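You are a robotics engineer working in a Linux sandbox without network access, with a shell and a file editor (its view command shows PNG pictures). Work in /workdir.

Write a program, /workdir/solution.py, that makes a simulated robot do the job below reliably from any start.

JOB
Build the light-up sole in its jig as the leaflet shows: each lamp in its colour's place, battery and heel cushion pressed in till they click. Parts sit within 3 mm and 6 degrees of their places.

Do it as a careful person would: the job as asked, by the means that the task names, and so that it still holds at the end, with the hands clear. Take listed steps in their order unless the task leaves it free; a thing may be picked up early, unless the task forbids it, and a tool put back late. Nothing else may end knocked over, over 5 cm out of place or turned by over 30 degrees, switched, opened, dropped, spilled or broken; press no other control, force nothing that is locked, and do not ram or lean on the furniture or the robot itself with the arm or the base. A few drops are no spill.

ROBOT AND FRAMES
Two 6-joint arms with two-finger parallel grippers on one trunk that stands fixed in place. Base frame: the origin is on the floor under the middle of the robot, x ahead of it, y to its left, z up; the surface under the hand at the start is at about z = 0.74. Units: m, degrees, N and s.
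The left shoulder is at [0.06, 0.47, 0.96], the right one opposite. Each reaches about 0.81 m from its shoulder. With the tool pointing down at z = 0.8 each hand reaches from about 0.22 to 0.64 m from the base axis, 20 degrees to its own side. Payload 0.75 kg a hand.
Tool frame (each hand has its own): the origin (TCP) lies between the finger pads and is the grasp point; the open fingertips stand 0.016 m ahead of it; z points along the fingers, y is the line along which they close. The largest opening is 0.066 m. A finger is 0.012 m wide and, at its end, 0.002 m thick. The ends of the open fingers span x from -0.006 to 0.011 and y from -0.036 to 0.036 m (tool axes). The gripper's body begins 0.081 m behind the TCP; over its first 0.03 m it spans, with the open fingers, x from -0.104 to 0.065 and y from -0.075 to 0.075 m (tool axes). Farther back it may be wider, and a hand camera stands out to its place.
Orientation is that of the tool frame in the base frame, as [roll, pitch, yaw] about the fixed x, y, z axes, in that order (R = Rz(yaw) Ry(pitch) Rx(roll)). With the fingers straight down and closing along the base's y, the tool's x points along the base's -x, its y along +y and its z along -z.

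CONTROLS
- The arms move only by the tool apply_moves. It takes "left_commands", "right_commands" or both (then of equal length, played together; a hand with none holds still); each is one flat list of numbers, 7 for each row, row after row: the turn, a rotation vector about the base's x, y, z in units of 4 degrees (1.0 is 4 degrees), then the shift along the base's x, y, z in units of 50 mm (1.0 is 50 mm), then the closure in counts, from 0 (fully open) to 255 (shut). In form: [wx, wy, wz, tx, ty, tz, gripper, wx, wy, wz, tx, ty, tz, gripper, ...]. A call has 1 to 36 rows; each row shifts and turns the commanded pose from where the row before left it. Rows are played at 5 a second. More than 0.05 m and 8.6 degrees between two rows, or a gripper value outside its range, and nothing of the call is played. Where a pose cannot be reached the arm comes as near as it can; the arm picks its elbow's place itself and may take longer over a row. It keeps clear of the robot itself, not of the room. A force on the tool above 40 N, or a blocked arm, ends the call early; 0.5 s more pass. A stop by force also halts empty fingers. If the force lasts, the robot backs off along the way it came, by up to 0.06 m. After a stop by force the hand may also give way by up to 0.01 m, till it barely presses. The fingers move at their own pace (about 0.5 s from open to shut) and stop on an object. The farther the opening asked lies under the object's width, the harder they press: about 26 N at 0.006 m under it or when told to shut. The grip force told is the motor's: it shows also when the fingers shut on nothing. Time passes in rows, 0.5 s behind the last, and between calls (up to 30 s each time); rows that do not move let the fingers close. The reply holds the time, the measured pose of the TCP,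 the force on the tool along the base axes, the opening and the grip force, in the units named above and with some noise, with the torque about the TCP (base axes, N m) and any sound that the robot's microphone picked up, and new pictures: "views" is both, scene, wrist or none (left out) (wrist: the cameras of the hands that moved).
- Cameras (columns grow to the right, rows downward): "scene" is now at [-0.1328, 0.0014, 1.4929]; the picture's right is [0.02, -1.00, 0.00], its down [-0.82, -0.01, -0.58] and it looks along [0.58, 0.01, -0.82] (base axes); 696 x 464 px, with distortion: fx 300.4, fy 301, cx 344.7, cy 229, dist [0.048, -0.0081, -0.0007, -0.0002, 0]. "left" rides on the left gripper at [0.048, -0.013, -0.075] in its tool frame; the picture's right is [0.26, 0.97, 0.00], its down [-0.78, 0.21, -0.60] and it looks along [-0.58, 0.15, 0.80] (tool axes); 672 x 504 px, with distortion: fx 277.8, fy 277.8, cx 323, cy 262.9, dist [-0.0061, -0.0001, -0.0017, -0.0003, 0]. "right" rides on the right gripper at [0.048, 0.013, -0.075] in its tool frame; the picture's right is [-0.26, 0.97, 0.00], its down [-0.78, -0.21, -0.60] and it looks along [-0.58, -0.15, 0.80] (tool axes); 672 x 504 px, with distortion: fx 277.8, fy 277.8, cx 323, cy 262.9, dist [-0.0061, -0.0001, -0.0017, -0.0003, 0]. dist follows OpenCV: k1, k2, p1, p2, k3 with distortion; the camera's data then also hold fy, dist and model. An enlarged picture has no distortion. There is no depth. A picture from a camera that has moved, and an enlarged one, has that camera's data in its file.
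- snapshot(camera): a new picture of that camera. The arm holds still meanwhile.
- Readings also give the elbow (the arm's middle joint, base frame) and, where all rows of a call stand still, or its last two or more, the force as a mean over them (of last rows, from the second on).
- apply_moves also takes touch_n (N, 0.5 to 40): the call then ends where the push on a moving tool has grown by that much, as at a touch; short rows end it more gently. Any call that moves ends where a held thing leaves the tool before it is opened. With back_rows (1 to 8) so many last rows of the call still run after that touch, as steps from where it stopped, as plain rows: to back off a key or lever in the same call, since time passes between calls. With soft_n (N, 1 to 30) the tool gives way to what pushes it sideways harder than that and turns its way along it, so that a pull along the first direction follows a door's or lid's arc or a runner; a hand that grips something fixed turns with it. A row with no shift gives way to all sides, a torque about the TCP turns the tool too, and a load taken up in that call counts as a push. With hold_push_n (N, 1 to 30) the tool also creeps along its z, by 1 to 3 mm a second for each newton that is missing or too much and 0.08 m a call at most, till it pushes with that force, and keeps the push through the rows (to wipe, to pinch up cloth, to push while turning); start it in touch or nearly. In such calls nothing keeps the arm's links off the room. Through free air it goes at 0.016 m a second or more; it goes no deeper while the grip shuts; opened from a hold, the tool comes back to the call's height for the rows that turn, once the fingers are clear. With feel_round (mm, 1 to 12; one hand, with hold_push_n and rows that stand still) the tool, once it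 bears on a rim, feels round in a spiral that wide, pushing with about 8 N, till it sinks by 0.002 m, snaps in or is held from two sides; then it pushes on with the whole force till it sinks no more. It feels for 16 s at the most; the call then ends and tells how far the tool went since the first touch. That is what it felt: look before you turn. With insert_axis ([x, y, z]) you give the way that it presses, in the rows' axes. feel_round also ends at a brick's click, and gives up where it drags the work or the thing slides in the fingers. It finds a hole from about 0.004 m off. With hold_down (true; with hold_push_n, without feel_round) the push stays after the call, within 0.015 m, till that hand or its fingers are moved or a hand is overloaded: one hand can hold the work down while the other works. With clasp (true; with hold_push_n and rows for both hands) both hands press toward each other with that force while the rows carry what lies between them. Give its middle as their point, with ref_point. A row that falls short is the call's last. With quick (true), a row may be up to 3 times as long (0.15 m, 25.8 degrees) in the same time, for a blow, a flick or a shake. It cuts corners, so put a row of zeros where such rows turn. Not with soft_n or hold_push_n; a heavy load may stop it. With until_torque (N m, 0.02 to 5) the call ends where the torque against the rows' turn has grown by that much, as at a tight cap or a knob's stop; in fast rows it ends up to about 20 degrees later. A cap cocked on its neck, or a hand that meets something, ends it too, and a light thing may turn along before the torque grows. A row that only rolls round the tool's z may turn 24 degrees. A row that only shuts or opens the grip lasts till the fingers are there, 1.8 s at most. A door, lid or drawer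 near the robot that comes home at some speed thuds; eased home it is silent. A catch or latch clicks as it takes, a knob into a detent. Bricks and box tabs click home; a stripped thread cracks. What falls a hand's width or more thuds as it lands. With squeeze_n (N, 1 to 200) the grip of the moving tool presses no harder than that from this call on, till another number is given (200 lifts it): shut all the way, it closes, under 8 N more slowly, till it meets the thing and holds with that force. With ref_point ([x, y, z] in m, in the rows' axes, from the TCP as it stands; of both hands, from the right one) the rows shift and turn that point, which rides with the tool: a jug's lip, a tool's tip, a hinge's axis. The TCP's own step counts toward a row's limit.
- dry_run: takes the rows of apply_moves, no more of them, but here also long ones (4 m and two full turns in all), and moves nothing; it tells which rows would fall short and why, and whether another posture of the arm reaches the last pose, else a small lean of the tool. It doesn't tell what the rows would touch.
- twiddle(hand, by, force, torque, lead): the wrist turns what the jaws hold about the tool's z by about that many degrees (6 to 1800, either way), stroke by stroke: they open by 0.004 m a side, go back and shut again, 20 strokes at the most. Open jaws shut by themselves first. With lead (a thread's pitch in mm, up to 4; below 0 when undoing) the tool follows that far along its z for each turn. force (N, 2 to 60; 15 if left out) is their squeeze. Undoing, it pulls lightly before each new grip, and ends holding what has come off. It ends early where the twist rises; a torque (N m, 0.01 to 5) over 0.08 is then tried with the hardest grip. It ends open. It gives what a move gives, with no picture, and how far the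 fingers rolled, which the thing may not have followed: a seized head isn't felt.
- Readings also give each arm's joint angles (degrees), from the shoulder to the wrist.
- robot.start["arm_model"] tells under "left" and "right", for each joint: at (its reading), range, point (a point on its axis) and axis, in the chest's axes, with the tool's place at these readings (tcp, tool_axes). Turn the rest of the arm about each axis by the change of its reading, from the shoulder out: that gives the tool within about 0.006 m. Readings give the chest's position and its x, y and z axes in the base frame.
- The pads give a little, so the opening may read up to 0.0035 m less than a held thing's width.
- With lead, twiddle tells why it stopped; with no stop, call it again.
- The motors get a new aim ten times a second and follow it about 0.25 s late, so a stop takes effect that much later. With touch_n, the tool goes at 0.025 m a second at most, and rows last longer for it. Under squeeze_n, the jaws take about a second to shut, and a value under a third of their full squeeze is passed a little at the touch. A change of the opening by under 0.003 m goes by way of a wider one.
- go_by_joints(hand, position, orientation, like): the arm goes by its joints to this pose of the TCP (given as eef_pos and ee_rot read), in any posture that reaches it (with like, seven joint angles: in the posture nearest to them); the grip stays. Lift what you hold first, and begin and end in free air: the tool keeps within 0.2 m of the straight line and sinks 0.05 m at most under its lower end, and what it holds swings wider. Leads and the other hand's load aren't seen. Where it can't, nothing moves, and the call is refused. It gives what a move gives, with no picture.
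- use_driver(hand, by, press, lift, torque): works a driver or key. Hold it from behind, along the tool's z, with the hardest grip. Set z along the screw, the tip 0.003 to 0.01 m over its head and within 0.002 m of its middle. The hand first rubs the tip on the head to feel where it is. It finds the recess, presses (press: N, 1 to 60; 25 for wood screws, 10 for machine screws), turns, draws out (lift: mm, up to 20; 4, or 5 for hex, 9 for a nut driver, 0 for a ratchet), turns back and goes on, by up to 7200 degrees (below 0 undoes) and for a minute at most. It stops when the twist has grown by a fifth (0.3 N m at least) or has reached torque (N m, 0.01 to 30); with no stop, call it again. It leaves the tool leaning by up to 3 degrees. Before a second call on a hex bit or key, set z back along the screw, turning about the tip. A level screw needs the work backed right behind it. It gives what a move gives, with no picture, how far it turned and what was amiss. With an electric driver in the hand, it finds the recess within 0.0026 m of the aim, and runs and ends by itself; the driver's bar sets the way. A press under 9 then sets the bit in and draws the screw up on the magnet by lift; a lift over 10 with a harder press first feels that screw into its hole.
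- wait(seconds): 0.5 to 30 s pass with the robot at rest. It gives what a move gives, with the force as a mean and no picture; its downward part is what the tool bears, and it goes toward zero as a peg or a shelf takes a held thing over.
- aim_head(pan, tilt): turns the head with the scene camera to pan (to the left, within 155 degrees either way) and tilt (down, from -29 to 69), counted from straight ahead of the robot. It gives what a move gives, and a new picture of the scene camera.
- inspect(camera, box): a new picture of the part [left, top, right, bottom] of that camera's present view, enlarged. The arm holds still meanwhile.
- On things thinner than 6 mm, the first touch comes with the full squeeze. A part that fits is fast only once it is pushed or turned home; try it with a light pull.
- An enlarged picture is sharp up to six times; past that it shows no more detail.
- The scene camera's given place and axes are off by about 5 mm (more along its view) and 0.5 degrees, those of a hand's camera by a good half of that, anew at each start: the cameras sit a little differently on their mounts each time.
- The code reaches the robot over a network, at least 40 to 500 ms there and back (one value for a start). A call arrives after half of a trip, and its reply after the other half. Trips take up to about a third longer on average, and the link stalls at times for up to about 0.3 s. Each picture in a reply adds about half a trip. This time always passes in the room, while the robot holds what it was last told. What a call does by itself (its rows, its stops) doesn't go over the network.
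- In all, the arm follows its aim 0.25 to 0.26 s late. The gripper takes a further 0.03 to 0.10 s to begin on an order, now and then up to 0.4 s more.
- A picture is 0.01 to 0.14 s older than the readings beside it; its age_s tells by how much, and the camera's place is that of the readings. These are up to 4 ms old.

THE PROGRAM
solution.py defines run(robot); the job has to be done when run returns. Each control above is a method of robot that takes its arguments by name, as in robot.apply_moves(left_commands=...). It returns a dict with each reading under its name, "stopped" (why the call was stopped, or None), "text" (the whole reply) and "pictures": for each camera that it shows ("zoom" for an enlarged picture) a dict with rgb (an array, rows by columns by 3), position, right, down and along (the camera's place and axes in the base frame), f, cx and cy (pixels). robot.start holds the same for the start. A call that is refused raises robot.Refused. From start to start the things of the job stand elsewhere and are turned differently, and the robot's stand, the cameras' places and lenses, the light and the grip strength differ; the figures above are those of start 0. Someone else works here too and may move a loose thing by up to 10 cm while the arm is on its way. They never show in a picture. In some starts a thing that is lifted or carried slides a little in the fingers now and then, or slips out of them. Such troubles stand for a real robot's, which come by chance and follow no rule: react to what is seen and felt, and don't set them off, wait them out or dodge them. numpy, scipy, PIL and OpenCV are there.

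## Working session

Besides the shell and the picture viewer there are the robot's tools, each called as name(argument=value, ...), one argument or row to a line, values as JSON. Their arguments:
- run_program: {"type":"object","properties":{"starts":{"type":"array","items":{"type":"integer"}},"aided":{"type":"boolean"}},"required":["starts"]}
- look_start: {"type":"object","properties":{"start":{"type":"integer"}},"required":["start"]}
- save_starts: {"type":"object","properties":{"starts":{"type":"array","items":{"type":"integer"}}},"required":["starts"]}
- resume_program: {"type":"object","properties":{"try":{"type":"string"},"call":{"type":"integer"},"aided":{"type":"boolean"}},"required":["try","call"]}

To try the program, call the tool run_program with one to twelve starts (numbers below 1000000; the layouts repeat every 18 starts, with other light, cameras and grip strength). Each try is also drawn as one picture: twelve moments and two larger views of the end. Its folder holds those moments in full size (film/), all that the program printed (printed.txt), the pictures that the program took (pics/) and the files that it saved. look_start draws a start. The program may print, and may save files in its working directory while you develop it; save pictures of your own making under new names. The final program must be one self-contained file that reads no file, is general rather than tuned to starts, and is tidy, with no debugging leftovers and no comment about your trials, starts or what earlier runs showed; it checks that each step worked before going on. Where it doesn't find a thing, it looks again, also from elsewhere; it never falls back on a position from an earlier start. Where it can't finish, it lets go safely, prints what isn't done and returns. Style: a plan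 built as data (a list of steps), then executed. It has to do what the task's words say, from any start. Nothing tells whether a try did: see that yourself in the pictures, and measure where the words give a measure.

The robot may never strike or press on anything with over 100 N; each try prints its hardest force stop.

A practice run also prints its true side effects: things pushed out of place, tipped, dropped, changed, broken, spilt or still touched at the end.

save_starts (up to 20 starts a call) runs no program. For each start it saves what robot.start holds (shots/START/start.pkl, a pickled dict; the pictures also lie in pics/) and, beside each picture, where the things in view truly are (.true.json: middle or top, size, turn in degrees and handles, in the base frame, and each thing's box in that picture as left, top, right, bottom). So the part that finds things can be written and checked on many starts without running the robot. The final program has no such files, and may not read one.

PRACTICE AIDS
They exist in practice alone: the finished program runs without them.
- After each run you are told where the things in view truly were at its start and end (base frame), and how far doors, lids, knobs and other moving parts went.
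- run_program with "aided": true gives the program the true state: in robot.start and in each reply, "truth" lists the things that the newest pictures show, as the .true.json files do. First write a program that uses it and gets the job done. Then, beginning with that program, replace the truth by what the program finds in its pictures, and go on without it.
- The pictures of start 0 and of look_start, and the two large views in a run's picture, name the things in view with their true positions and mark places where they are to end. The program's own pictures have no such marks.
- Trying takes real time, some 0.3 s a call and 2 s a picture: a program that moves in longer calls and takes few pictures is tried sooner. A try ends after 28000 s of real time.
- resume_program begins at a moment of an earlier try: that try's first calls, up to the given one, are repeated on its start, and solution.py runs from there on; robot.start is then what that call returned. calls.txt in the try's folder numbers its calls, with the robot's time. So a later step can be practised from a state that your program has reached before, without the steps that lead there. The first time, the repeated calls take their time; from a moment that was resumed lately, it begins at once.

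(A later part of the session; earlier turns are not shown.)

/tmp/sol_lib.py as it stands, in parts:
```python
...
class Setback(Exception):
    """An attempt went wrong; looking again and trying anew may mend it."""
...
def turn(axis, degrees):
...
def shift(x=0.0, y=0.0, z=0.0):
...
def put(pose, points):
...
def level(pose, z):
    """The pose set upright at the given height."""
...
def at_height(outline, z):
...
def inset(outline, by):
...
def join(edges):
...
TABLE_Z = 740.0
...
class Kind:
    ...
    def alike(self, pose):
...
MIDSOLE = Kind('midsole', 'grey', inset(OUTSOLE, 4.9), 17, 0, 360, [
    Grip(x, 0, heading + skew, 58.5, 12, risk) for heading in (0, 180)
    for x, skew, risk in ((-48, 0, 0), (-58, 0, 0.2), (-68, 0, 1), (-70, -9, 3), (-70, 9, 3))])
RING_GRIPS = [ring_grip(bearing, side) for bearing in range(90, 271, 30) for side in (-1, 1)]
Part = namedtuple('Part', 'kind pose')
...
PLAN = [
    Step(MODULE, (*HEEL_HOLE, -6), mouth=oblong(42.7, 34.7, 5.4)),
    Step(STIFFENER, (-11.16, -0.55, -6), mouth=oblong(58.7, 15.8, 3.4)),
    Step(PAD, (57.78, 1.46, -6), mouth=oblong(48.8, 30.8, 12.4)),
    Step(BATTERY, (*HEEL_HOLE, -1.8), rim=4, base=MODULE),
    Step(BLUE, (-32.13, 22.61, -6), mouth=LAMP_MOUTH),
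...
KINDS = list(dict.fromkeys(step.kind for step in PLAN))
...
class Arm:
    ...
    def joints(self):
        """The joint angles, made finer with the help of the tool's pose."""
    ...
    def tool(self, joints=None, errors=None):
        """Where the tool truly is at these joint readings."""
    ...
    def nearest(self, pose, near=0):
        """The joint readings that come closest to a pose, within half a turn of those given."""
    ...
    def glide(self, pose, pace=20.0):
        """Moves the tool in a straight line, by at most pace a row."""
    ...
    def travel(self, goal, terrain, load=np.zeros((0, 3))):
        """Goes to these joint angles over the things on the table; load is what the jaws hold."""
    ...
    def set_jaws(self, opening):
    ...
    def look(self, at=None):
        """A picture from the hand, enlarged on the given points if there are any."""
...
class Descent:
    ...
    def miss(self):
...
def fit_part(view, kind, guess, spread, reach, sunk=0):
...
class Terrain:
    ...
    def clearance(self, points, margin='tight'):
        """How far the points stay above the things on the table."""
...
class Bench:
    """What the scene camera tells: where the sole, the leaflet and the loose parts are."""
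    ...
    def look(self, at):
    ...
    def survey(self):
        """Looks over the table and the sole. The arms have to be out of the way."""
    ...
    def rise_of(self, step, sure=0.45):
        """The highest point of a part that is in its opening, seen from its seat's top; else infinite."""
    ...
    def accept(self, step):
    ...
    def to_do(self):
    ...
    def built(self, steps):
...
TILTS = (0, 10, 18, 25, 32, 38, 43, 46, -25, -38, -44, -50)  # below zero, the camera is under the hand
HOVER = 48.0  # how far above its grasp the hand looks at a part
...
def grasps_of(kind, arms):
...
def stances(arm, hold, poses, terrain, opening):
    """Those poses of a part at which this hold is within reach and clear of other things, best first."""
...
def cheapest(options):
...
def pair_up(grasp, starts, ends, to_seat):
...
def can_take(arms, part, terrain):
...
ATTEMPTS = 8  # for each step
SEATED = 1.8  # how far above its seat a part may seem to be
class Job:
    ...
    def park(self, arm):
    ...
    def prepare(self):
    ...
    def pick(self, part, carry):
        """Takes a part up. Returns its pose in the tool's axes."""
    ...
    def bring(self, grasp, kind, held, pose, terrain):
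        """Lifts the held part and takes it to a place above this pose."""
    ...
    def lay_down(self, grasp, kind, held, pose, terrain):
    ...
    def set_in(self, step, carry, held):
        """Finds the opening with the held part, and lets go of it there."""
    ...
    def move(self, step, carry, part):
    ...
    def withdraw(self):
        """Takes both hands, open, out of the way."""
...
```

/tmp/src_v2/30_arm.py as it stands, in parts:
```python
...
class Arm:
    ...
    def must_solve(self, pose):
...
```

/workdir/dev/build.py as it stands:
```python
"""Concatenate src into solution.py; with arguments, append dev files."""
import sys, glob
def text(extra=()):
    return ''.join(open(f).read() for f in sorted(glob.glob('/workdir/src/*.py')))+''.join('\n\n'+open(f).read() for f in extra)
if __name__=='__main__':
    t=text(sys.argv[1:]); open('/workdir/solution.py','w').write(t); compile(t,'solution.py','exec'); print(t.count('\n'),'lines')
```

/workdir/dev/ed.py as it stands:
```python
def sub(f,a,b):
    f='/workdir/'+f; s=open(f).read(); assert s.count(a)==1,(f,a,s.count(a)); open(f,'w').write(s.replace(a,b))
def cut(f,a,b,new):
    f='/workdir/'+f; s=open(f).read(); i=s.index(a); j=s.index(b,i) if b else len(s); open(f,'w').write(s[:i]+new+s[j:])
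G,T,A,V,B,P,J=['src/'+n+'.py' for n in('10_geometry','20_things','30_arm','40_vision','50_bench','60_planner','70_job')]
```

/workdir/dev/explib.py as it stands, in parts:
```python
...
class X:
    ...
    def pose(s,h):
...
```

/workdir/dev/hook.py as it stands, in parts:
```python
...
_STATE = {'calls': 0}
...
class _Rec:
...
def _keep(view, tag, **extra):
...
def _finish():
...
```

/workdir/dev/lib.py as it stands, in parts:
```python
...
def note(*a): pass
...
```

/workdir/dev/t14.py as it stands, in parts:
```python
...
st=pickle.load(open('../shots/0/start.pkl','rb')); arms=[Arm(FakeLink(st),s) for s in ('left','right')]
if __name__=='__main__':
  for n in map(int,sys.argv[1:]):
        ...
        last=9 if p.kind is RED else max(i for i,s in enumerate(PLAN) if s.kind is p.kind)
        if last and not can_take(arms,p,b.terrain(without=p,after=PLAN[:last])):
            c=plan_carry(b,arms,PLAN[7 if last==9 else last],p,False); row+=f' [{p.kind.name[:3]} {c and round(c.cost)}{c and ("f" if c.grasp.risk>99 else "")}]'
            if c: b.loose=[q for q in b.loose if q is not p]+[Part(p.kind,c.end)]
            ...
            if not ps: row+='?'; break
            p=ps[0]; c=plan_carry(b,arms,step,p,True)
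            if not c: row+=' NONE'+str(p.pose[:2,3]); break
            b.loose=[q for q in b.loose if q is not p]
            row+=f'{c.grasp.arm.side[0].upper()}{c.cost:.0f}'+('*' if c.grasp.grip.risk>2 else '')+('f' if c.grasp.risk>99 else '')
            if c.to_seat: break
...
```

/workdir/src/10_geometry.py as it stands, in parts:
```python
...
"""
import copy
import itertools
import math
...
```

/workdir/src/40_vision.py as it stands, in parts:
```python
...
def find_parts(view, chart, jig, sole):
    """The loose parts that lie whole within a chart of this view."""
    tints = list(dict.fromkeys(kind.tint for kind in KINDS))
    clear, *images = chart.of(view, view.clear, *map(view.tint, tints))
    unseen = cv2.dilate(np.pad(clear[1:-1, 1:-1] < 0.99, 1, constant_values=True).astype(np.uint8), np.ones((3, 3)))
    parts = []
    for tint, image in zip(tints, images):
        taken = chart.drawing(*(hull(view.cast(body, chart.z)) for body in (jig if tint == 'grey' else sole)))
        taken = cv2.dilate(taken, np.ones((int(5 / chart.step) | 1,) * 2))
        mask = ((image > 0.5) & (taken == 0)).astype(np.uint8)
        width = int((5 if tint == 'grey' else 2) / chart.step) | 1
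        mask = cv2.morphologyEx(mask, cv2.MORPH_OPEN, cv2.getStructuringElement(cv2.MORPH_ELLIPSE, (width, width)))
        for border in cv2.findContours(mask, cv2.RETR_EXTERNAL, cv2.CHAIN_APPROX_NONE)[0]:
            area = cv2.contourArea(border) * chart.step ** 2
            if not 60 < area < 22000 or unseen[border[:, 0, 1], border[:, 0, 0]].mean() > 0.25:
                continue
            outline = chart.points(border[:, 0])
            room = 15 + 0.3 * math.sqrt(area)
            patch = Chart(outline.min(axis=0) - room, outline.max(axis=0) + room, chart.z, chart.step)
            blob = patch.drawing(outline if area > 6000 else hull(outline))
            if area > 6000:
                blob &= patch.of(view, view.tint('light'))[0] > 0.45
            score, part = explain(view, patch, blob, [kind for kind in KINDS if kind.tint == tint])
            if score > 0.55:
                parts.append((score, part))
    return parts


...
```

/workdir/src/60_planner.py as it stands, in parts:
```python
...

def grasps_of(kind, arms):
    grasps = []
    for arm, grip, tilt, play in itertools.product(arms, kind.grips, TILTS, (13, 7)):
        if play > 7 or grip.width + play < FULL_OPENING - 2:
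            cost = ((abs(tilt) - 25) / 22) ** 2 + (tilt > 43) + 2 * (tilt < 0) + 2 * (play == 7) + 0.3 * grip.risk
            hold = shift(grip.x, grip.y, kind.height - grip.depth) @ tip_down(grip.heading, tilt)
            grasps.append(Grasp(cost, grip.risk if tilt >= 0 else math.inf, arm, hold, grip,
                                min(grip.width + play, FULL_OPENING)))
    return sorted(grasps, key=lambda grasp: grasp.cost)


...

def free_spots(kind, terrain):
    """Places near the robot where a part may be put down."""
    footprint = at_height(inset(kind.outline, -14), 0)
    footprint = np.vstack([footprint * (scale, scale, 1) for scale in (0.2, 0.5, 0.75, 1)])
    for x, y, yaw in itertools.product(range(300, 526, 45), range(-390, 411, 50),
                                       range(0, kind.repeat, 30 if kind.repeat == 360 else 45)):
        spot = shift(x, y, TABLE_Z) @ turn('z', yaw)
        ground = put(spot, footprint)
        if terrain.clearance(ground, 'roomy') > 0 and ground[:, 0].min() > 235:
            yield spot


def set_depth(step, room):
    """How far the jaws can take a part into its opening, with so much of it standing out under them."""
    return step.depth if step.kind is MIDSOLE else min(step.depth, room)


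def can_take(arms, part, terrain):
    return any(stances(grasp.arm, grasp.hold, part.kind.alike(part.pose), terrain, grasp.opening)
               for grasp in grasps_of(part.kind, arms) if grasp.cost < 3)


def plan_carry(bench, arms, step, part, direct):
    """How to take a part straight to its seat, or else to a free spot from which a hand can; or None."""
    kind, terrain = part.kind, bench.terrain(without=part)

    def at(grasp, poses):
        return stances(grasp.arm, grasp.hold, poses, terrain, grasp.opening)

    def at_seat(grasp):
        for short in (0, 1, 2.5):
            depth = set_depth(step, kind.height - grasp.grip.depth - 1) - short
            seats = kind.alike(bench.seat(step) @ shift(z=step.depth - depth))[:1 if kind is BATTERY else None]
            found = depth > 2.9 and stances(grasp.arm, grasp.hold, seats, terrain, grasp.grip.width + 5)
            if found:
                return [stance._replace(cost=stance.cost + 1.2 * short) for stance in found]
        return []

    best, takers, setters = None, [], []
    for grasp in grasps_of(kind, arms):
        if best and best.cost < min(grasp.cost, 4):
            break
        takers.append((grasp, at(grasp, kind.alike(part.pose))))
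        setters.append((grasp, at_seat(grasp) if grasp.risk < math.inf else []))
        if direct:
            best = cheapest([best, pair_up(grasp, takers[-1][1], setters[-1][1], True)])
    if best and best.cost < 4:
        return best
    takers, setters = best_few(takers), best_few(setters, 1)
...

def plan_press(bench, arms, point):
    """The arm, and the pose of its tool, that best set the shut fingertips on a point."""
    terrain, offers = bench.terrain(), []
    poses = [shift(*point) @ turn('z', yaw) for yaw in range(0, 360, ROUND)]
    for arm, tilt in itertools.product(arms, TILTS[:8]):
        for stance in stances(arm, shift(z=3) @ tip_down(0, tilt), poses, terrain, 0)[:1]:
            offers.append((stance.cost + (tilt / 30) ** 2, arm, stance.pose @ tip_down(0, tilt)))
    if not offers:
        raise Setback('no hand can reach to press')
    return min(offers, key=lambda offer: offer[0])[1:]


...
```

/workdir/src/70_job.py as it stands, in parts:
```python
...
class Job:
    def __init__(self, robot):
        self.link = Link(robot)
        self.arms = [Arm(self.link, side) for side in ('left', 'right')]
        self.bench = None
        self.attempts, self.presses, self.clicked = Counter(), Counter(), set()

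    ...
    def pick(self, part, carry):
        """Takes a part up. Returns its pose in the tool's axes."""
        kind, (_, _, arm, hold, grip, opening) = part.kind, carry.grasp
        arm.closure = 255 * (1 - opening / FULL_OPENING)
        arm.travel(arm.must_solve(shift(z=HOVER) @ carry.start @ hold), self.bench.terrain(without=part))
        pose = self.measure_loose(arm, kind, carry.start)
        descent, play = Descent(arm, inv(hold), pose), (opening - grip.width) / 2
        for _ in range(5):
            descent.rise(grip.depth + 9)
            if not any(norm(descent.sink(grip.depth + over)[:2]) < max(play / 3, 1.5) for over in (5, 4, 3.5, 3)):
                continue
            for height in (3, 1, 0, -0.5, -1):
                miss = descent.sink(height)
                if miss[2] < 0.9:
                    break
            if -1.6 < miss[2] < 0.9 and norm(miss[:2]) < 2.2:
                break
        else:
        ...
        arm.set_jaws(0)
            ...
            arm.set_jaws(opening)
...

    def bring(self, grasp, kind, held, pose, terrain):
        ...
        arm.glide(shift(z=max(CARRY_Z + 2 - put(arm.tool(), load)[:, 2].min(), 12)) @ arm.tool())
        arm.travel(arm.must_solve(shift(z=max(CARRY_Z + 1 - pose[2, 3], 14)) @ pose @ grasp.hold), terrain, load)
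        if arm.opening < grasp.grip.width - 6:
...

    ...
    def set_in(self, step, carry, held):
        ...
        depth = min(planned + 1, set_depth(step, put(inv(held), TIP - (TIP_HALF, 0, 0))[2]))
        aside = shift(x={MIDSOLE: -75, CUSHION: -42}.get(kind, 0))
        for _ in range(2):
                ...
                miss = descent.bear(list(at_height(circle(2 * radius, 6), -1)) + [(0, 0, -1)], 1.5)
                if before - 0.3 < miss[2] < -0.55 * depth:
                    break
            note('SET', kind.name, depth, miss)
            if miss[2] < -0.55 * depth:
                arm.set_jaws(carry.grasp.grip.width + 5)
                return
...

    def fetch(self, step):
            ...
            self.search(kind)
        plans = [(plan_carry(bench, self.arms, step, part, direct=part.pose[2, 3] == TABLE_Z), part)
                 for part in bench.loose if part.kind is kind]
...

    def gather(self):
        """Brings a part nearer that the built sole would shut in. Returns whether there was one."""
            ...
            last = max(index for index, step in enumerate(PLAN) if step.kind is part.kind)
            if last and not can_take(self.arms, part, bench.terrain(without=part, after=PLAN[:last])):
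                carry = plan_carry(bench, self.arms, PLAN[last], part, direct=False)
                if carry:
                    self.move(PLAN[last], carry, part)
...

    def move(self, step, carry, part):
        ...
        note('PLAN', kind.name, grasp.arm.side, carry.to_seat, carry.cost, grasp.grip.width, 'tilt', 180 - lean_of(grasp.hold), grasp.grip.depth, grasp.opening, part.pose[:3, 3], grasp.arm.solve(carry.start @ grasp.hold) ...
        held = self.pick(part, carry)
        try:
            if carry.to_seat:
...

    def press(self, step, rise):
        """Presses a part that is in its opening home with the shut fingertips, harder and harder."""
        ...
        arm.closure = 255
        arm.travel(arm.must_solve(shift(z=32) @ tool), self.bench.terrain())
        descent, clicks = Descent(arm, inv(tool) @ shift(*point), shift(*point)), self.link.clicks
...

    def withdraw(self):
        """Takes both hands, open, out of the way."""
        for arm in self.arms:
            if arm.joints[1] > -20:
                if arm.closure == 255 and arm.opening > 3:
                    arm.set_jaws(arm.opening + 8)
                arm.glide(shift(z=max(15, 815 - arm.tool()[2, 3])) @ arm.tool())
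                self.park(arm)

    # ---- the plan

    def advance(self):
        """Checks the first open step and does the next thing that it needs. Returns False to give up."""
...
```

```bash
cd /workdir/dev; cat > v.py <<'E'
from ed import *
sub(V,'''            if score > 0.55:
                parts.append((score, part))
''','''            if score > 0.55:
                fit = fit_part(view, part.kind, part.pose, (3, 3, 0.01, 0.01, 0.01, 8), 2.5)
                parts.append((score, Part(part.kind, level(fit.pose, TABLE_Z)) if fit.share > 0.6 else part))
''')
# ---- planner
sub(P,"def grasps_of(kind, arms):\n","def grasps_of(kind, grips, arms):\n")
sub(P,"itertools.product(arms, kind.grips, TILTS","itertools.product(arms, grips, TILTS")
cut(P,"def free_spots","def set_depth",'''def is_free(kind, pose, terrain, room):
    """Whether a part can lie on the table here, with so much room round it."""
    rim = at_height(inset(kind.outline, -room), 0)
    ground = put(pose, np.vstack([rim * (scale, scale, 1) for scale in (0.2, 0.5, 0.75, 1)]))
    return terrain.clearance(ground) > 0 and ground[:, 0].min() > 230


def free_spots(kind, terrain):
    """Places near the robot where a part may be put down."""
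    yaws = range(0, kind.repeat, 30 if kind is MIDSOLE else 45)
    spots = (shift(x, y, TABLE_Z) @ turn('z', yaw)
             for x, y, yaw in itertools.product(range(300, 526, 45), range(-390, 411, 50), yaws))
    return [spot for spot in spots if is_free(kind, spot, terrain, 20)]


''')
cut(P,"def can_take","    kind, terrain = part.kind",'''def can_take(grasps, part, terrain):
    return any(stances(grasp.arm, grasp.hold, part.kind.alike(part.pose), terrain, grasp.opening)
               for grasp in grasps if grasp.cost < 3)


def plan_carry(bench, grasps, step, part, direct):
    """How to take a part straight to its seat, or else to a free spot from which a hand can; or None."""
''')
sub(P,"for grasp in grasps_of(kind, arms):\n        if best","for grasp in grasps:\n        if best")
sub(P,"def plan_press",'''def plan_slide(bench, arms, grasps, part):
    """How to slide the midsole, held by its heel hole, to where the jaws can get round it; or None."""
    terrain, rings = bench.terrain(without=part), grasps_of(MIDSOLE, RING_GRIPS, arms)

    def at(grasp, pose):
        return stances(grasp.arm, grasp.hold, [pose], terrain, grasp.opening)

    takers = [(grasp, at(grasp, part.pose)) for grasp in rings]
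    for distance, bearing in itertools.product((130, 90, 180, 50), (180, 150, 210, 120, 240, 90, 270, 0)):
        way = [shift(*put(turn('z', bearing), (gone, 0, 0))) @ part.pose for gone in range(10, distance + 1, 20)]
        if all(is_free(MIDSOLE, pose, terrain, 4) for pose in way) and can_take(grasps, Part(MIDSOLE, way[-1]), terrain):
            slide = cheapest(pair_up(grasp, starts, at(grasp, way[-1]), False) for grasp, starts in takers if starts)
            if slide:
                return slide
    return None


def plan_press''')
# ---- job
sub(J,'''        self.bench = None
''','''        self.grasps = {kind: grasps_of(kind, kind.grips, self.arms) for kind in KINDS}
        self.bench = None
''')
sub(J,"arm.travel(arm.must_solve(shift(z=HOVER)","arm.travel(arm.nearest(shift(z=HOVER)")
sub(J,"arm.travel(arm.must_solve(shift(z=max(","arm.travel(arm.nearest(shift(z=max(")
sub(J,"arm.travel(arm.must_solve(shift(z=32)","arm.travel(arm.nearest(shift(z=32)")
sub(J,'''                if before - 0.3 < miss[2] < -0.55 * depth:
                    break
            note('SET', kind.name, depth, miss)
            if miss[2] < -0.55 * depth:
''','''                if before - 0.3 < miss[2] < (2 - depth if radius < 1.5 else -entered):
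                    break
            note('SET', kind.name, depth, miss)
            if miss[2] < -entered:
''')
sub(J,"        aside = shift(","        entered = min(0.55 * depth, 3)\n        aside = shift(")
cut(J,"        plans = [(plan_carry","    def gather",'''        plans = []
        for part in (part for part in bench.loose if part.kind is kind):
            carry = plan_carry(bench, self.grasps[kind], step, part, direct=part.pose[2, 3] == TABLE_Z)
            if not carry and kind is MIDSOLE:
                carry = plan_slide(bench, self.arms, self.grasps[kind], part)
            if carry:
                plans.append((carry, part))
        if not plans:
            raise Setback(f'no {kind.name} is to be seen within reach')
        self.move(step, *min(plans, key=lambda plan: (plan[1].pose[2, 3] == TABLE_Z, plan[0].cost)))

''')
sub(J,'''            if last and not can_take(self.arms, part, bench.terrain(without=part, after=PLAN[:last])):
                carry = plan_carry(bench, self.arms, PLAN[last], part, direct=False)
''','''            if last and not can_take(self.grasps[part.kind], part, bench.terrain(without=part, after=PLAN[:last])):
                carry = plan_carry(bench, self.grasps[part.kind], PLAN[last], part, direct=False)
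                note('gather', part.kind.name, part.pose[:3, 3], carry and carry.cost)
''')
cut(J,"        held = self.pick(part, carry)\n","    def press",'''        held = None
        try:
            held = self.pick(part, carry)
            if carry.to_seat:
                self.bring(grasp, kind, held, carry.end, terrain)
                self.set_in(step, carry, held)
            elif grasp.grip in RING_GRIPS:
                grasp.arm.glide(shift(*(carry.end - carry.start)[:2, 3], 2) @ grasp.arm.tool(), pace=8)
                grasp.arm.set_jaws(grasp.opening)
            else:
                self.lay_down(grasp, kind, held, carry.end, terrain)
        except Setback as setback:
            self.distrust(kind, grasp)
            if held is None or grasp.arm.opening < grasp.grip.width - 6 or 'left the tool' in str(setback):
                raise
            print(f'Putting the {kind.name} back: {setback}.')
            self.lay_down(grasp, kind, held, carry.start, terrain)

    def distrust(self, kind, failed):
        """Makes a grasp that has failed, and those like it, less likely to be chosen again."""
        def doubt(grasp):
            return (grasp.arm is failed.arm) * (0.5 * (grasp.grip == failed.grip) + np.allclose(grasp.hold, failed.hold))

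        grasps = [grasp._replace(cost=grasp.cost + doubt(grasp)) for grasp in self.grasps[kind]]
        self.grasps[kind] = sorted(grasps, key=lambda grasp: grasp.cost)

''')
cut(J,"    def withdraw","    # ---- the plan",'''    def withdraw(self):
        """Takes both hands, open, out of the way."""
        for arm in self.arms * 3:
            if arm.joints[1] > -20:
                with contextlib.suppress(Setback):
                    if arm.closure == 255 and arm.opening > 3:
                        arm.set_jaws(arm.opening + 8)
                    arm.glide(shift(z=max(15, 815 - arm.tool()[2, 3])) @ arm.tool())
                    self.park(arm)

''')
sub(G,"import copy\n","import contextlib\nimport copy\n")
cut(J,"    def advance(self):",None,'''    def complete(self, step):
        """Works until the camera shows this step, and all before it, as done."""
        while step not in self.bench.done or self.bench.to_do() and PLAN.index(self.bench.to_do()[0]) < PLAN.index(step):
            self.advance()

    def advance(self):
        """Checks the first open step, and does the next thing that it needs."""
        bench = self.bench
        bench.survey()
        step = bench.to_do()[0]
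        rise = bench.rise_of(step)
        _keep(bench.close_up, 'check', sole=bench.sole, done=len(bench.done))
        if rise[2] < SEATED and (not step.base or step in self.clicked or self.presses[step] >= 2):
            bench.accept(step)
            note('DONE', step.kind.name)
            return
        self.attempts[step] += 1
        if self.attempts[step] > ATTEMPTS:
            raise Setback(f'the {step.kind.name} is not in its place after {ATTEMPTS} attempts')
        clicks = self.link.clicks
        if rise[2] < 0.85 * step.depth and self.presses[step] < 2:
            self.presses[step] += 1
            self.attempt(self.press, step, rise)
        else:
            self.presses[step] = 0
            self.clicked.discard(step)
            self.attempt(self.fetch, step)
        if self.link.clicks > clicks:
            self.clicked.add(step)

    def attempt(self, action, *arguments):
        """Does an action and then withdraws the hands. Returns its result, or True after a setback."""
        try:
            return action(*arguments)
        except Setback as setback:
            note('SETBACK', setback)
            return True
        finally:
            self.withdraw()


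def run(robot):
    job = Job(robot)
    try:
        job.prepare()
        for step in PLAN:
            job.complete(step)
        print('The sole is built.')
    except Setback as setback:
        job.withdraw()
        left = job.bench.to_do() if job.bench else PLAN
        print(f'Giving up: {setback}. Not done: {", ".join(step.kind.name for step in left)}.')
''')
E
python3 v.py; cat > x7.py <<'E'
_plain_run = run
_old_survey = Bench.survey
_old_init = Job.__init__
def _init(self, robot):
    _old_init(self, robot); _STATE['job'] = self
Job.__init__ = _init
def _survey(self):
    if not _STATE.get('leaflet') and self.leaflet:
        _STATE['leaflet'] = 1
        self.look(self.leaflet[0][[0, 1, 2, 3]] * (1, 1, 0.0) + np.array([[0, 0, 740]] * 2 + [[60, 0, 960]] * 2))
    _old_survey(self)
    _pickle.dump(dict(sole=self.sole, eye=self.eye, leaflet=self.leaflet, span=self.span, jig=self.jig, outsole=self.outsole,
                      loose=[(p.kind.name, p.pose) for p in self.loose], done=[PLAN.index(s) for s in self.done],
                      errors=[a.errors for a in _STATE['job'].arms]), open(f"b{_STATE['calls']:04d}.pkl", 'wb'))
Bench.survey = _survey
def run(robot):
    try: _plain_run(_Rec(robot))
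    except Exception: _tb.print_exc()
    _finish()
E
sed -i 's/can_take(arms,p/can_take(GR[p.kind],p/; s/plan_carry(b,arms,PLAN/plan_carry(b,GR[p.kind],PLAN/; s/c=plan_carry(b,arms,step,p,True)/c=plan_carry(b,GR[kind],step,p,True) or (kind is MIDSOLE and plan_slide(b,arms,GR[kind],p))/; s/^if __name__/GR={k:grasps_of(k,k.grips,arms) for k in KINDS}\nif __name__/' t14.py; sed -i "s/('\*' if c.grasp.grip.risk>2 else '')/('*' if c.grasp.grip.risk>2 else '')+('D' if c.grasp.grip in RING_GRIPS else '')/" t14.py
(python3 t14.py 0 1 2 3 4 5 6 7 8 > /tmp/o1 &  python3 t14.py 9 10 11 12 13 14 15 16 17 > /tmp/o2; wait); cat /tmp/o1 /tmp/o2 | sed 's/flaL.*mid/mid/'
```

```text
0 (12): midR7L4* heeL1 8
1 (12): midR3L0 heeL3 4
2 (12): midR3L0 heeL1 2
3 (11): midR3L0 heeL1 4
4 (12): midR3L1 heeL1 3
5 (12): midR4 heeR1 2
6 (12): [red 8] midR4L1 heeL1 4
7 (12): midR3L0 heeL1 3
8 (12): [mid NoneNone] midR0DR3L0 heeL1 3
9 (12): midR4L0 heeL1 4
10 (11): midR4R2 heeL1 4
11 (12): [mid NoneNone] midR0DR4L1 heeL1 4
12 (12): midR3L1 heeL1 3
13 (12): midR3L0 heeL1 3
14 (12): midR4L0 heeL1 4
15 (12): midR5*L1 heeL1 2
16 (12): midR3L0 heeL1 3
17 (12): midR3L0 heeL1 4
```

```bash
cd /workdir/dev; cat > v.py <<'E'
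from ed import *
sub(J,"while step not in self.bench.done or self.bench.to_do() and PLAN.index(self.bench.to_do()[0]) < PLAN.index(step):","while step not in self.bench.done:")
E
python3 v.py; cd ..; python3 dev/build.py dev/hook.py dev/x7.py; python3 -m pyflakes solution.py 2>&1 | head
```

```text
1615 lines
python3.13: No module named pyflakes
```

run_program(
  starts=[24,26,22,18,20,23,32,33,34,35],
)

```text
start 24: the program ran to its end; ended at 567 s after 370 calls; force stops 0; side effects: none; picture: runs/022_start24/film.png
truly, at the start (base frame, m): flasher module middle [0.682, 0.234, 0.745], turned 149.0 degrees; sole stiffener middle [0.397, 0.274, 0.747], turned 3.0 degrees; forefoot pad middle [0.361, 0.366, 0.747], turned -91.0 degrees; lamp capsule middle [0.433, -0.078, 0.747], turned 142.0 degrees; lamp capsule middle [0.58, -0.227, 0.747], turned -180.0 degrees; lamp capsule middle [0.447, 0.055, 0.747], turned -84.0 degrees; lamp capsule middle [0.529, 0.307, 0.747], turned 174.0 degrees; lamp capsule middle [0.396, 0.085, 0.747], turned 106.0 degrees; lamp capsule middle [0.666, 0.073, 0.747], turned -49.0 degrees; midsole middle [0.709, -0.225, 0.748], turned 54.0 degrees; flasher battery middle [0.404, 0.342, 0.745], turned -97.0 degrees; heel cushion middle [0.421, 0.515, 0.745], turned 17.0 degrees; outsole middle [0.555, 0.13, 0.755], turned -90.0 degrees
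truly, at the end (base frame, m): flasher module middle [0.554, 0.202, 0.761], turned 90.0 degrees; sole stiffener middle [0.553, 0.142, 0.763], turned 90.0 degrees; forefoot pad middle [0.555, 0.073, 0.763], turned -90.0 degrees; lamp capsule middle [0.529, 0.163, 0.763], turned 161.0 degrees; lamp capsule middle [0.585, 0.075, 0.763], turned -139.0 degrees; lamp capsule middle [0.577, 0.163, 0.763], turned -64.0 degrees; lamp capsule middle [0.529, 0.307, 0.747], turned 174.0 degrees; lamp capsule middle [0.581, 0.119, 0.763], turned 136.0 degrees; lamp capsule middle [0.666, 0.073, 0.747], turned -49.0 degrees; midsole middle [0.709, -0.225, 0.748], turned 54.0 degrees; flasher battery middle [0.554, 0.202, 0.766], turned -91.0 degrees; heel cushion middle [0.421, 0.515, 0.745], turned 17.0 degrees
[78] SETBACK the stiffener has been moved
[346] SETBACK no green lamp is to be seen within reach
[349] SETBACK no green lamp is to be seen within reach
[352] SETBACK no green lamp is to be seen within reach
[355] SETBACK no green lamp is to be seen within reach
[358] SETBACK no green lamp is to be seen within reach
[361] SETBACK no green lamp is to be seen within reach
[364] SETBACK no green lamp is to be seen within reach
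[367] SETBACK no green lamp is to be seen within reach
Giving up: the green lamp is not in its place after 8 attempts. Not done: green lamp, blue lamp, midsole, heel cushion.

start 26: the program ran to its end; ended at 913 s after 477 calls; force stops 0; side effects: none; picture: runs/022_start26/film.png
truly, at the start (base frame, m): flasher module middle [0.584, 0.233, 0.745], turned -11.0 degrees; sole stiffener middle [0.638, 0.247, 0.747], turned 89.0 degrees; forefoot pad middle [0.439, 0.154, 0.747], turned 161.0 degrees; lamp capsule middle [0.635, 0.071, 0.747], turned -128.0 degrees; lamp capsule middle [0.329, 0.043, 0.747], turned 136.0 degrees; lamp capsule middle [0.522, -0.187, 0.747], turned 94.0 degrees; lamp capsule middle [0.445, 0.045, 0.747], turned 30.0 degrees; lamp capsule middle [0.553, -0.221, 0.747], turned 139.0 degrees; lamp capsule middle [0.401, -0.044, 0.747], turned 23.0 degrees; midsole middle [0.702, -0.304, 0.748], turned 97.0 degrees; flasher battery middle [0.582, 0.391, 0.745], turned -85.0 degrees; heel cushion middle [0.42, 0.331, 0.745], turned -172.0 degrees; outsole middle [0.555, 0.03, 0.755], turned -90.0 degrees
truly, at the end (base frame, m): flasher module middle [0.556, 0.101, 0.761], turned 89.0 degrees; sole stiffener middle [0.553, 0.041, 0.763], turned 89.0 degrees; forefoot pad middle [0.555, -0.028, 0.763], turned 90.0 degrees; lamp capsule middle [0.53, 0.063, 0.763], turned -121.0 degrees; lamp capsule middle [0.523, 0.019, 0.763], turned 147.0 degrees; lamp capsule middle [0.524, -0.025, 0.763], turned 95.0 degrees; lamp capsule middle [0.577, 0.062, 0.763], turned 50.0 degrees; lamp capsule middle [0.585, -0.026, 0.763], turned 22.0 degrees; midsole middle [0.554, 0.031, 0.77], turned -91.0 degrees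; heel cushion middle [0.555, 0.102, 0.78], turned 179.0 degrees
[376] STOP stopped in row 18 (right hand): the held thing left the tool; the commanded pose is now the measured one []
[376] SETBACK the right arm was stopped in row 18 (right hand): the held thing left the tool; the commanded pose is now the measured one
The sole is built.

start 22: the program ran to its end; ended at 1042 s after 500 calls; force stops 0; side effects: none; picture: runs/022_start22/film.png
truly, at the start (base frame, m): flasher module middle [0.599, 0.237, 0.745], turned 151.0 degrees; sole stiffener middle [0.362, 0.019, 0.747], turned -1.0 degrees; forefoot pad middle [0.707, 0.287, 0.747], turned 167.0 degrees; lamp capsule middle [0.448, -0.037, 0.747], turned 180.0 degrees; lamp capsule middle [0.39, -0.361, 0.747], turned -168.0 degrees; lamp capsule middle [0.33, -0.024, 0.747], turned 52.0 degrees; lamp capsule middle [0.433, -0.002, 0.747], turned 65.0 degrees; lamp capsule middle [0.454, -0.19, 0.747], turned 142.0 degrees; lamp capsule middle [0.379, -0.214, 0.747], turned -40.0 degrees; midsole middle [0.532, -0.341, 0.748], turned -84.0 degrees; flasher battery middle [0.398, 0.262, 0.745], turned -99.0 degrees; heel cushion middle [0.473, 0.242, 0.745], turned -49.0 degrees; outsole middle [0.555, -0.02, 0.755], turned -90.0 degrees
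truly, at the end (base frame, m): flasher module middle [0.554, 0.05, 0.761], turned 90.0 degrees; sole stiffener middle [0.554, -0.01, 0.763], turned -90.0 degrees; forefoot pad middle [0.556, -0.079, 0.763], turned 90.0 degrees; lamp capsule middle [0.523, -0.033, 0.763], turned -157.0 degrees; lamp capsule middle [0.525, -0.077, 0.763], turned 24.0 degrees; lamp capsule middle [0.529, 0.011, 0.763], turned 172.0 degrees; lamp capsule middle [0.586, -0.077, 0.763], turned -30.0 degrees; midsole middle [0.554, -0.02, 0.77], turned -90.0 degrees; flasher battery middle [0.554, 0.05, 0.766], turned -90.0 degrees; heel cushion middle [0.554, 0.051, 0.78], turned -68.0 degrees
[145] SETBACK the forefoot pad is no longer where it was
The sole is built.

start 18: the program ran to its end; ended at 770 s after 374 calls; force stops 0; side effects: none; picture: runs/022_start18/film.png
truly, at the start (base frame, m): flasher module middle [0.403, 0.099, 0.745], turned 72.0 degrees; sole stiffener middle [0.588, 0.345, 0.747], turned 167.0 degrees; forefoot pad middle [0.655, 0.228, 0.747], turned -148.0 degrees; lamp capsule middle [0.352, -0.193, 0.747], turned 78.0 degrees; lamp capsule middle [0.499, 0.051, 0.747], turned 55.0 degrees; lamp capsule middle [0.535, -0.239, 0.747], turned 109.0 degrees; lamp capsule middle [0.408, -0.029, 0.747], turned 159.0 degrees; lamp capsule middle [0.459, -0.009, 0.747], turned -132.0 degrees; lamp capsule middle [0.444, -0.084, 0.747], turned -163.0 degrees; midsole middle [0.61, -0.269, 0.748], turned -93.0 degrees; flasher battery middle [0.526, 0.207, 0.745], turned -64.0 degrees; heel cushion middle [0.482, 0.104, 0.745], turned -2.0 degrees; outsole middle [0.605, 0.03, 0.755], turned -90.0 degrees
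truly, at the end (base frame, m): flasher module middle [0.604, 0.101, 0.761], turned 90.0 degrees; sole stiffener middle [0.603, 0.044, 0.766], turned -90.0 degrees; forefoot pad middle [0.606, -0.027, 0.763], turned -89.0 degrees; lamp capsule middle [0.352, -0.193, 0.747], turned 78.0 degrees; lamp capsule middle [0.499, 0.051, 0.747], turned 55.0 degrees; lamp capsule middle [0.535, -0.239, 0.747], turned 109.0 degrees; lamp capsule middle [0.626, 0.062, 0.763], turned 169.0 degrees; lamp capsule middle [0.631, 0.018, 0.763], turned -162.0 degrees; lamp capsule middle [0.444, -0.084, 0.747], turned -163.0 degrees; midsole middle [0.61, -0.269, 0.748], turned -93.0 degrees; flasher battery middle [0.604, 0.101, 0.766], turned -90.0 degrees; heel cushion middle [0.482, 0.104, 0.745], turned -2.0 degrees
[269] SETBACK no stiffener is to be seen within reach
[286] SETBACK no stiffener is to be seen within reach
[303] SETBACK no stiffener is to be seen within reach
[320] SETBACK no stiffener is to be seen within reach
[337] SETBACK no stiffener is to be seen within reach
[354] SETBACK no stiffener is to be seen within reach
[371] SETBACK no stiffener is to be seen within reach
Giving up: the stiffener is not in its place after 8 attempts. Not done: stiffener, red lamp, green lamp, red lamp, green lamp, blue lamp, midsole, heel cushion.

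start 20: the program ran to its end; ended at 722 s after 456 calls; force stops 0; side effects: none; picture: runs/022_start20/film.png
truly, at the start (base frame, m): flasher module middle [0.442, 0.056, 0.745], turned 88.0 degrees; sole stiffener middle [0.405, 0.419, 0.747], turned -103.0 degrees; forefoot pad middle [0.576, 0.441, 0.747], turned -160.0 degrees; lamp capsule middle [0.383, -0.094, 0.747], turned 99.0 degrees; lamp capsule middle [0.458, 0.218, 0.747], turned -168.0 degrees; lamp capsule middle [0.325, -0.077, 0.747], turned 91.0 degrees; lamp capsule middle [0.459, -0.05, 0.747], turned -6.0 degrees; lamp capsule middle [0.424, 0.169, 0.747], turned 26.0 degrees; lamp capsule middle [0.307, 0.126, 0.747], turned -107.0 degrees; midsole middle [0.571, -0.237, 0.748], turned 46.0 degrees; flasher battery middle [0.578, 0.31, 0.745], turned -65.0 degrees; heel cushion middle [0.438, 0.295, 0.745], turned 112.0 degrees; outsole middle [0.555, 0.13, 0.755], turned -90.0 degrees
truly, at the end (base frame, m): flasher module middle [0.555, 0.202, 0.761], turned 90.0 degrees; sole stiffener middle [0.554, 0.141, 0.763], turned -90.0 degrees; lamp capsule middle [0.581, 0.119, 0.763], turned 124.0 degrees; lamp capsule middle [0.586, 0.075, 0.763], turned -179.0 degrees; lamp capsule middle [0.577, 0.163, 0.763], turned 121.0 degrees; lamp capsule middle [0.525, 0.075, 0.763], turned 25.0 degrees; lamp capsule middle [0.529, 0.163, 0.763], turned 14.0 degrees; lamp capsule middle [0.523, 0.119, 0.763], turned -119.0 degrees; midsole middle [0.554, 0.132, 0.77], turned -90.0 degrees; flasher battery middle [0.555, 0.202, 0.766], turned -90.0 degrees; heel cushion middle [0.554, 0.203, 0.78], turned 142.0 degrees
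The sole is built.

start 23: the program ran to its end; ended at 385 s after 232 calls; force stops 0; side effects: none; picture: runs/022_start23/film.png
truly, at the start (base frame, m): flasher module middle [0.276, 0.178, 0.745], turned 36.0 degrees; sole stiffener middle [0.522, 0.112, 0.747], turned -163.0 degrees; forefoot pad middle [0.714, 0.31, 0.747], turned -133.0 degrees; lamp capsule middle [0.459, 0.02, 0.747], turned 109.0 degrees; lamp capsule middle [0.444, -0.459, 0.747], turned -169.0 degrees; lamp capsule middle [0.432, -0.214, 0.747], turned 15.0 degrees; lamp capsule middle [0.548, -0.256, 0.747], turned 15.0 degrees; lamp capsule middle [0.446, -0.259, 0.747], turned -118.0 degrees; lamp capsule middle [0.435, -0.106, 0.747], turned 20.0 degrees; midsole middle [0.719, -0.402, 0.748], turned 175.0 degrees; flasher battery middle [0.411, 0.247, 0.745], turned -122.0 degrees; heel cushion middle [0.418, 0.083, 0.745], turned -23.0 degrees; outsole middle [0.555, -0.07, 0.755], turned -90.0 degrees
truly, at the end (base frame, m): flasher module middle [0.309, 0.2, 0.745], turned 45.0 degrees; sole stiffener middle [0.522, 0.112, 0.747], turned -163.0 degrees; forefoot pad middle [0.714, 0.31, 0.747], turned -133.0 degrees; lamp capsule middle [0.459, 0.02, 0.747], turned 109.0 degrees; lamp capsule middle [0.444, -0.459, 0.747], turned -169.0 degrees; lamp capsule middle [0.432, -0.214, 0.747], turned 15.0 degrees; lamp capsule middle [0.548, -0.256, 0.747], turned 15.0 degrees; lamp capsule middle [0.446, -0.259, 0.747], turned -118.0 degrees; lamp capsule middle [0.435, -0.106, 0.747], turned 20.0 degrees; midsole middle [0.719, -0.402, 0.748], turned 175.0 degrees; flasher battery middle [0.411, 0.247, 0.745], turned -122.0 degrees; heel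 cushion middle [0.418, 0.083, 0.745], turned -23.0 degrees
Giving up: the flasher module is not in its place after 8 attempts. Not done: flasher module, stiffener, forefoot pad, battery, blue lamp, red lamp, green lamp, red lamp, green lamp, blue lamp, midsole, heel cushion.

start 32: the program ran to its end; ended at 895 s after 496 calls; force stops 0; side effects: none; picture: runs/022_start32/film.png
truly, at the start (base frame, m): flasher module middle [0.559, 0.358, 0.745], turned -104.0 degrees; sole stiffener middle [0.391, 0.033, 0.747], turned 162.0 degrees; forefoot pad middle [0.672, 0.13, 0.747], turned 123.0 degrees; lamp capsule middle [0.399, -0.206, 0.747], turned -115.0 degrees; lamp capsule middle [0.457, -0.257, 0.747], turned 175.0 degrees; lamp capsule middle [0.648, -0.072, 0.747], turned 148.0 degrees; lamp capsule middle [0.503, -0.229, 0.747], turned 89.0 degrees; lamp capsule middle [0.426, -0.037, 0.747], turned 168.0 degrees; lamp capsule middle [0.574, -0.319, 0.747], turned -17.0 degrees; midsole middle [0.747, -0.295, 0.748], turned -11.0 degrees; flasher battery middle [0.489, 0.32, 0.745], turned -57.0 degrees; heel cushion middle [0.659, 0.212, 0.745], turned 172.0 degrees; outsole middle [0.555, 0.03, 0.755], turned -90.0 degrees
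truly, at the end (base frame, m): sole stiffener middle [0.553, 0.042, 0.763], turned 90.0 degrees; forefoot pad middle [0.555, -0.028, 0.763], turned 90.0 degrees; lamp capsule middle [0.529, 0.063, 0.763], turned -44.0 degrees; lamp capsule middle [0.523, 0.019, 0.763], turned 175.0 degrees; lamp capsule middle [0.524, -0.025, 0.763], turned 126.0 degrees; lamp capsule middle [0.576, 0.063, 0.763], turned 141.0 degrees; lamp capsule middle [0.581, 0.019, 0.763], turned 178.0 degrees; midsole middle [0.553, 0.031, 0.77], turned -90.0 degrees; heel cushion middle [0.553, 0.102, 0.78], turned 162.0 degrees
The sole is built.

start 33: the program ran to its end; ended at 915 s after 478 calls; force stops 0; side effects: none; picture: runs/022_start33/film.png
truly, at the start (base frame, m): flasher module middle [0.439, 0.112, 0.745], turned -7.0 degrees; sole stiffener middle [0.474, 0.4, 0.747], turned -40.0 degrees; forefoot pad middle [0.427, 0.249, 0.747], turned -153.0 degrees; lamp capsule middle [0.348, -0.005, 0.747], turned 160.0 degrees; lamp capsule middle [0.672, 0.199, 0.747], turned 24.0 degrees; lamp capsule middle [0.329, 0.175, 0.747], turned -7.0 degrees; lamp capsule middle [0.383, 0.11, 0.747], turned -174.0 degrees; lamp capsule middle [0.401, -0.032, 0.747], turned 20.0 degrees; lamp capsule middle [0.647, 0.1, 0.747], turned -53.0 degrees; midsole middle [0.674, -0.166, 0.748], turned 28.0 degrees; flasher battery middle [0.558, 0.529, 0.745], turned -86.0 degrees; heel cushion middle [0.332, 0.411, 0.745], turned 39.0 degrees; outsole middle [0.555, 0.23, 0.755], turned -90.0 degrees
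truly, at the end (base frame, m): flasher module middle [0.555, 0.302, 0.761], turned 89.0 degrees; sole stiffener middle [0.554, 0.242, 0.763], turned -91.0 degrees; forefoot pad middle [0.555, 0.173, 0.763], turned -90.0 degrees; lamp capsule middle [0.348, -0.005, 0.747], turned 160.0 degrees; lamp capsule middle [0.423, 0.118, 0.747], turned -7.0 degrees; lamp capsule middle [0.329, 0.175, 0.747], turned -7.0 degrees; lamp capsule middle [0.577, 0.262, 0.763], turned -145.0 degrees; lamp capsule middle [0.581, 0.218, 0.763], turned 51.0 degrees; lamp capsule middle [0.647, 0.1, 0.747], turned -53.0 degrees; midsole middle [0.674, -0.166, 0.748], turned 28.0 degrees; flasher battery middle [0.555, 0.302, 0.766], turned -89.0 degrees; heel cushion middle [0.332, 0.411, 0.745], turned 39.0 degrees
[375] SETBACK the fingers do not get round the green lamp
[409] SETBACK the fingers do not get round the green lamp
[441] SETBACK the fingers do not get round the green lamp
[473] SETBACK the fingers do not get round the green lamp
Giving up: the green lamp is not in its place after 8 attempts. Not done: green lamp, red lamp, green lamp, blue lamp, midsole, heel cushion.

start 34: the program ran to its end; ended at 809 s after 498 calls; force stops 0; side effects: none; picture: runs/022_start34/film.png
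truly, at the start (base frame, m): flasher module middle [0.456, 0.129, 0.745], turned -72.0 degrees; sole stiffener middle [0.377, 0.099, 0.747], turned 145.0 degrees; forefoot pad middle [0.678, 0.231, 0.747], turned -64.0 degrees; lamp capsule middle [0.459, 0.077, 0.747], turned -88.0 degrees; lamp capsule middle [0.427, 0.205, 0.747], turned 109.0 degrees; lamp capsule middle [0.434, -0.083, 0.747], turned -156.0 degrees; lamp capsule middle [0.349, 0.17, 0.747], turned 38.0 degrees; lamp capsule middle [0.616, -0.052, 0.747], turned -148.0 degrees; lamp capsule middle [0.601, -0.156, 0.747], turned 14.0 degrees; midsole middle [0.499, -0.29, 0.748], turned -124.0 degrees; flasher battery middle [0.422, 0.407, 0.745], turned -97.0 degrees; heel cushion middle [0.488, 0.443, 0.745], turned -92.0 degrees; outsole middle [0.555, 0.13, 0.755], turned -90.0 degrees; leaflet middle [0.825, 0.171, 0.873], turned -89.0 degrees
truly, at the end (base frame, m): flasher module middle [0.555, 0.202, 0.761], turned -90.0 degrees; sole stiffener middle [0.554, 0.142, 0.763], turned -90.0 degrees; forefoot pad middle [0.556, 0.073, 0.763], turned -90.0 degrees; lamp capsule middle [0.582, 0.119, 0.764], turned -68.0 degrees; lamp capsule middle [0.586, 0.075, 0.763], turned 99.0 degrees; lamp capsule middle [0.524, 0.075, 0.763], turned -124.0 degrees; lamp capsule middle [0.577, 0.163, 0.764], turned 69.0 degrees; lamp capsule middle [0.529, 0.163, 0.764], turned -89.0 degrees; lamp capsule middle [0.523, 0.119, 0.763], turned 43.0 degrees; midsole middle [0.554, 0.132, 0.77], turned -90.0 degrees; flasher battery middle [0.555, 0.202, 0.766], turned -90.0 degrees; heel cushion middle [0.554, 0.203, 0.78], turned -142.0 degrees
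The sole is built.

start 35: the program ran to its end; ended at 834 s after 474 calls; force stops 0; side effects: none; picture: runs/022_start35/film.png
truly, at the start (base frame, m): flasher module middle [0.651, 0.117, 0.745], turned 161.0 degrees; sole stiffener middle [0.333, 0.322, 0.747], turned -59.0 degrees; forefoot pad middle [0.631, 0.549, 0.747], turned 36.0 degrees; lamp capsule middle [0.618, -0.054, 0.747], turned 126.0 degrees; lamp capsule middle [0.442, -0.004, 0.747], turned -82.0 degrees; lamp capsule middle [0.583, -0.08, 0.747], turned -75.0 degrees; lamp capsule middle [0.397, 0.19, 0.747], turned 63.0 degrees; lamp capsule middle [0.435, 0.05, 0.747], turned 124.0 degrees; lamp capsule middle [0.285, -0.041, 0.747], turned -160.0 degrees; midsole middle [0.573, -0.224, 0.748], turned -164.0 degrees; flasher battery middle [0.466, 0.38, 0.745], turned -65.0 degrees; heel cushion middle [0.525, 0.372, 0.745], turned 23.0 degrees; outsole middle [0.555, 0.13, 0.755], turned -90.0 degrees
truly, at the end (base frame, m): flasher module middle [0.554, 0.201, 0.761], turned 90.0 degrees; sole stiffener middle [0.553, 0.141, 0.763], turned 90.0 degrees; lamp capsule middle [0.529, 0.162, 0.763], turned -171.0 degrees; lamp capsule middle [0.585, 0.074, 0.763], turned -60.0 degrees; lamp capsule middle [0.524, 0.074, 0.763], turned -45.0 degrees; lamp capsule middle [0.576, 0.163, 0.764], turned 75.0 degrees; lamp capsule middle [0.523, 0.118, 0.763], turned -139.0 degrees; midsole middle [0.553, 0.131, 0.77], turned -89.0 degrees; heel cushion middle [0.553, 0.202, 0.78], turned 23.0 degrees
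The sole is built.
```

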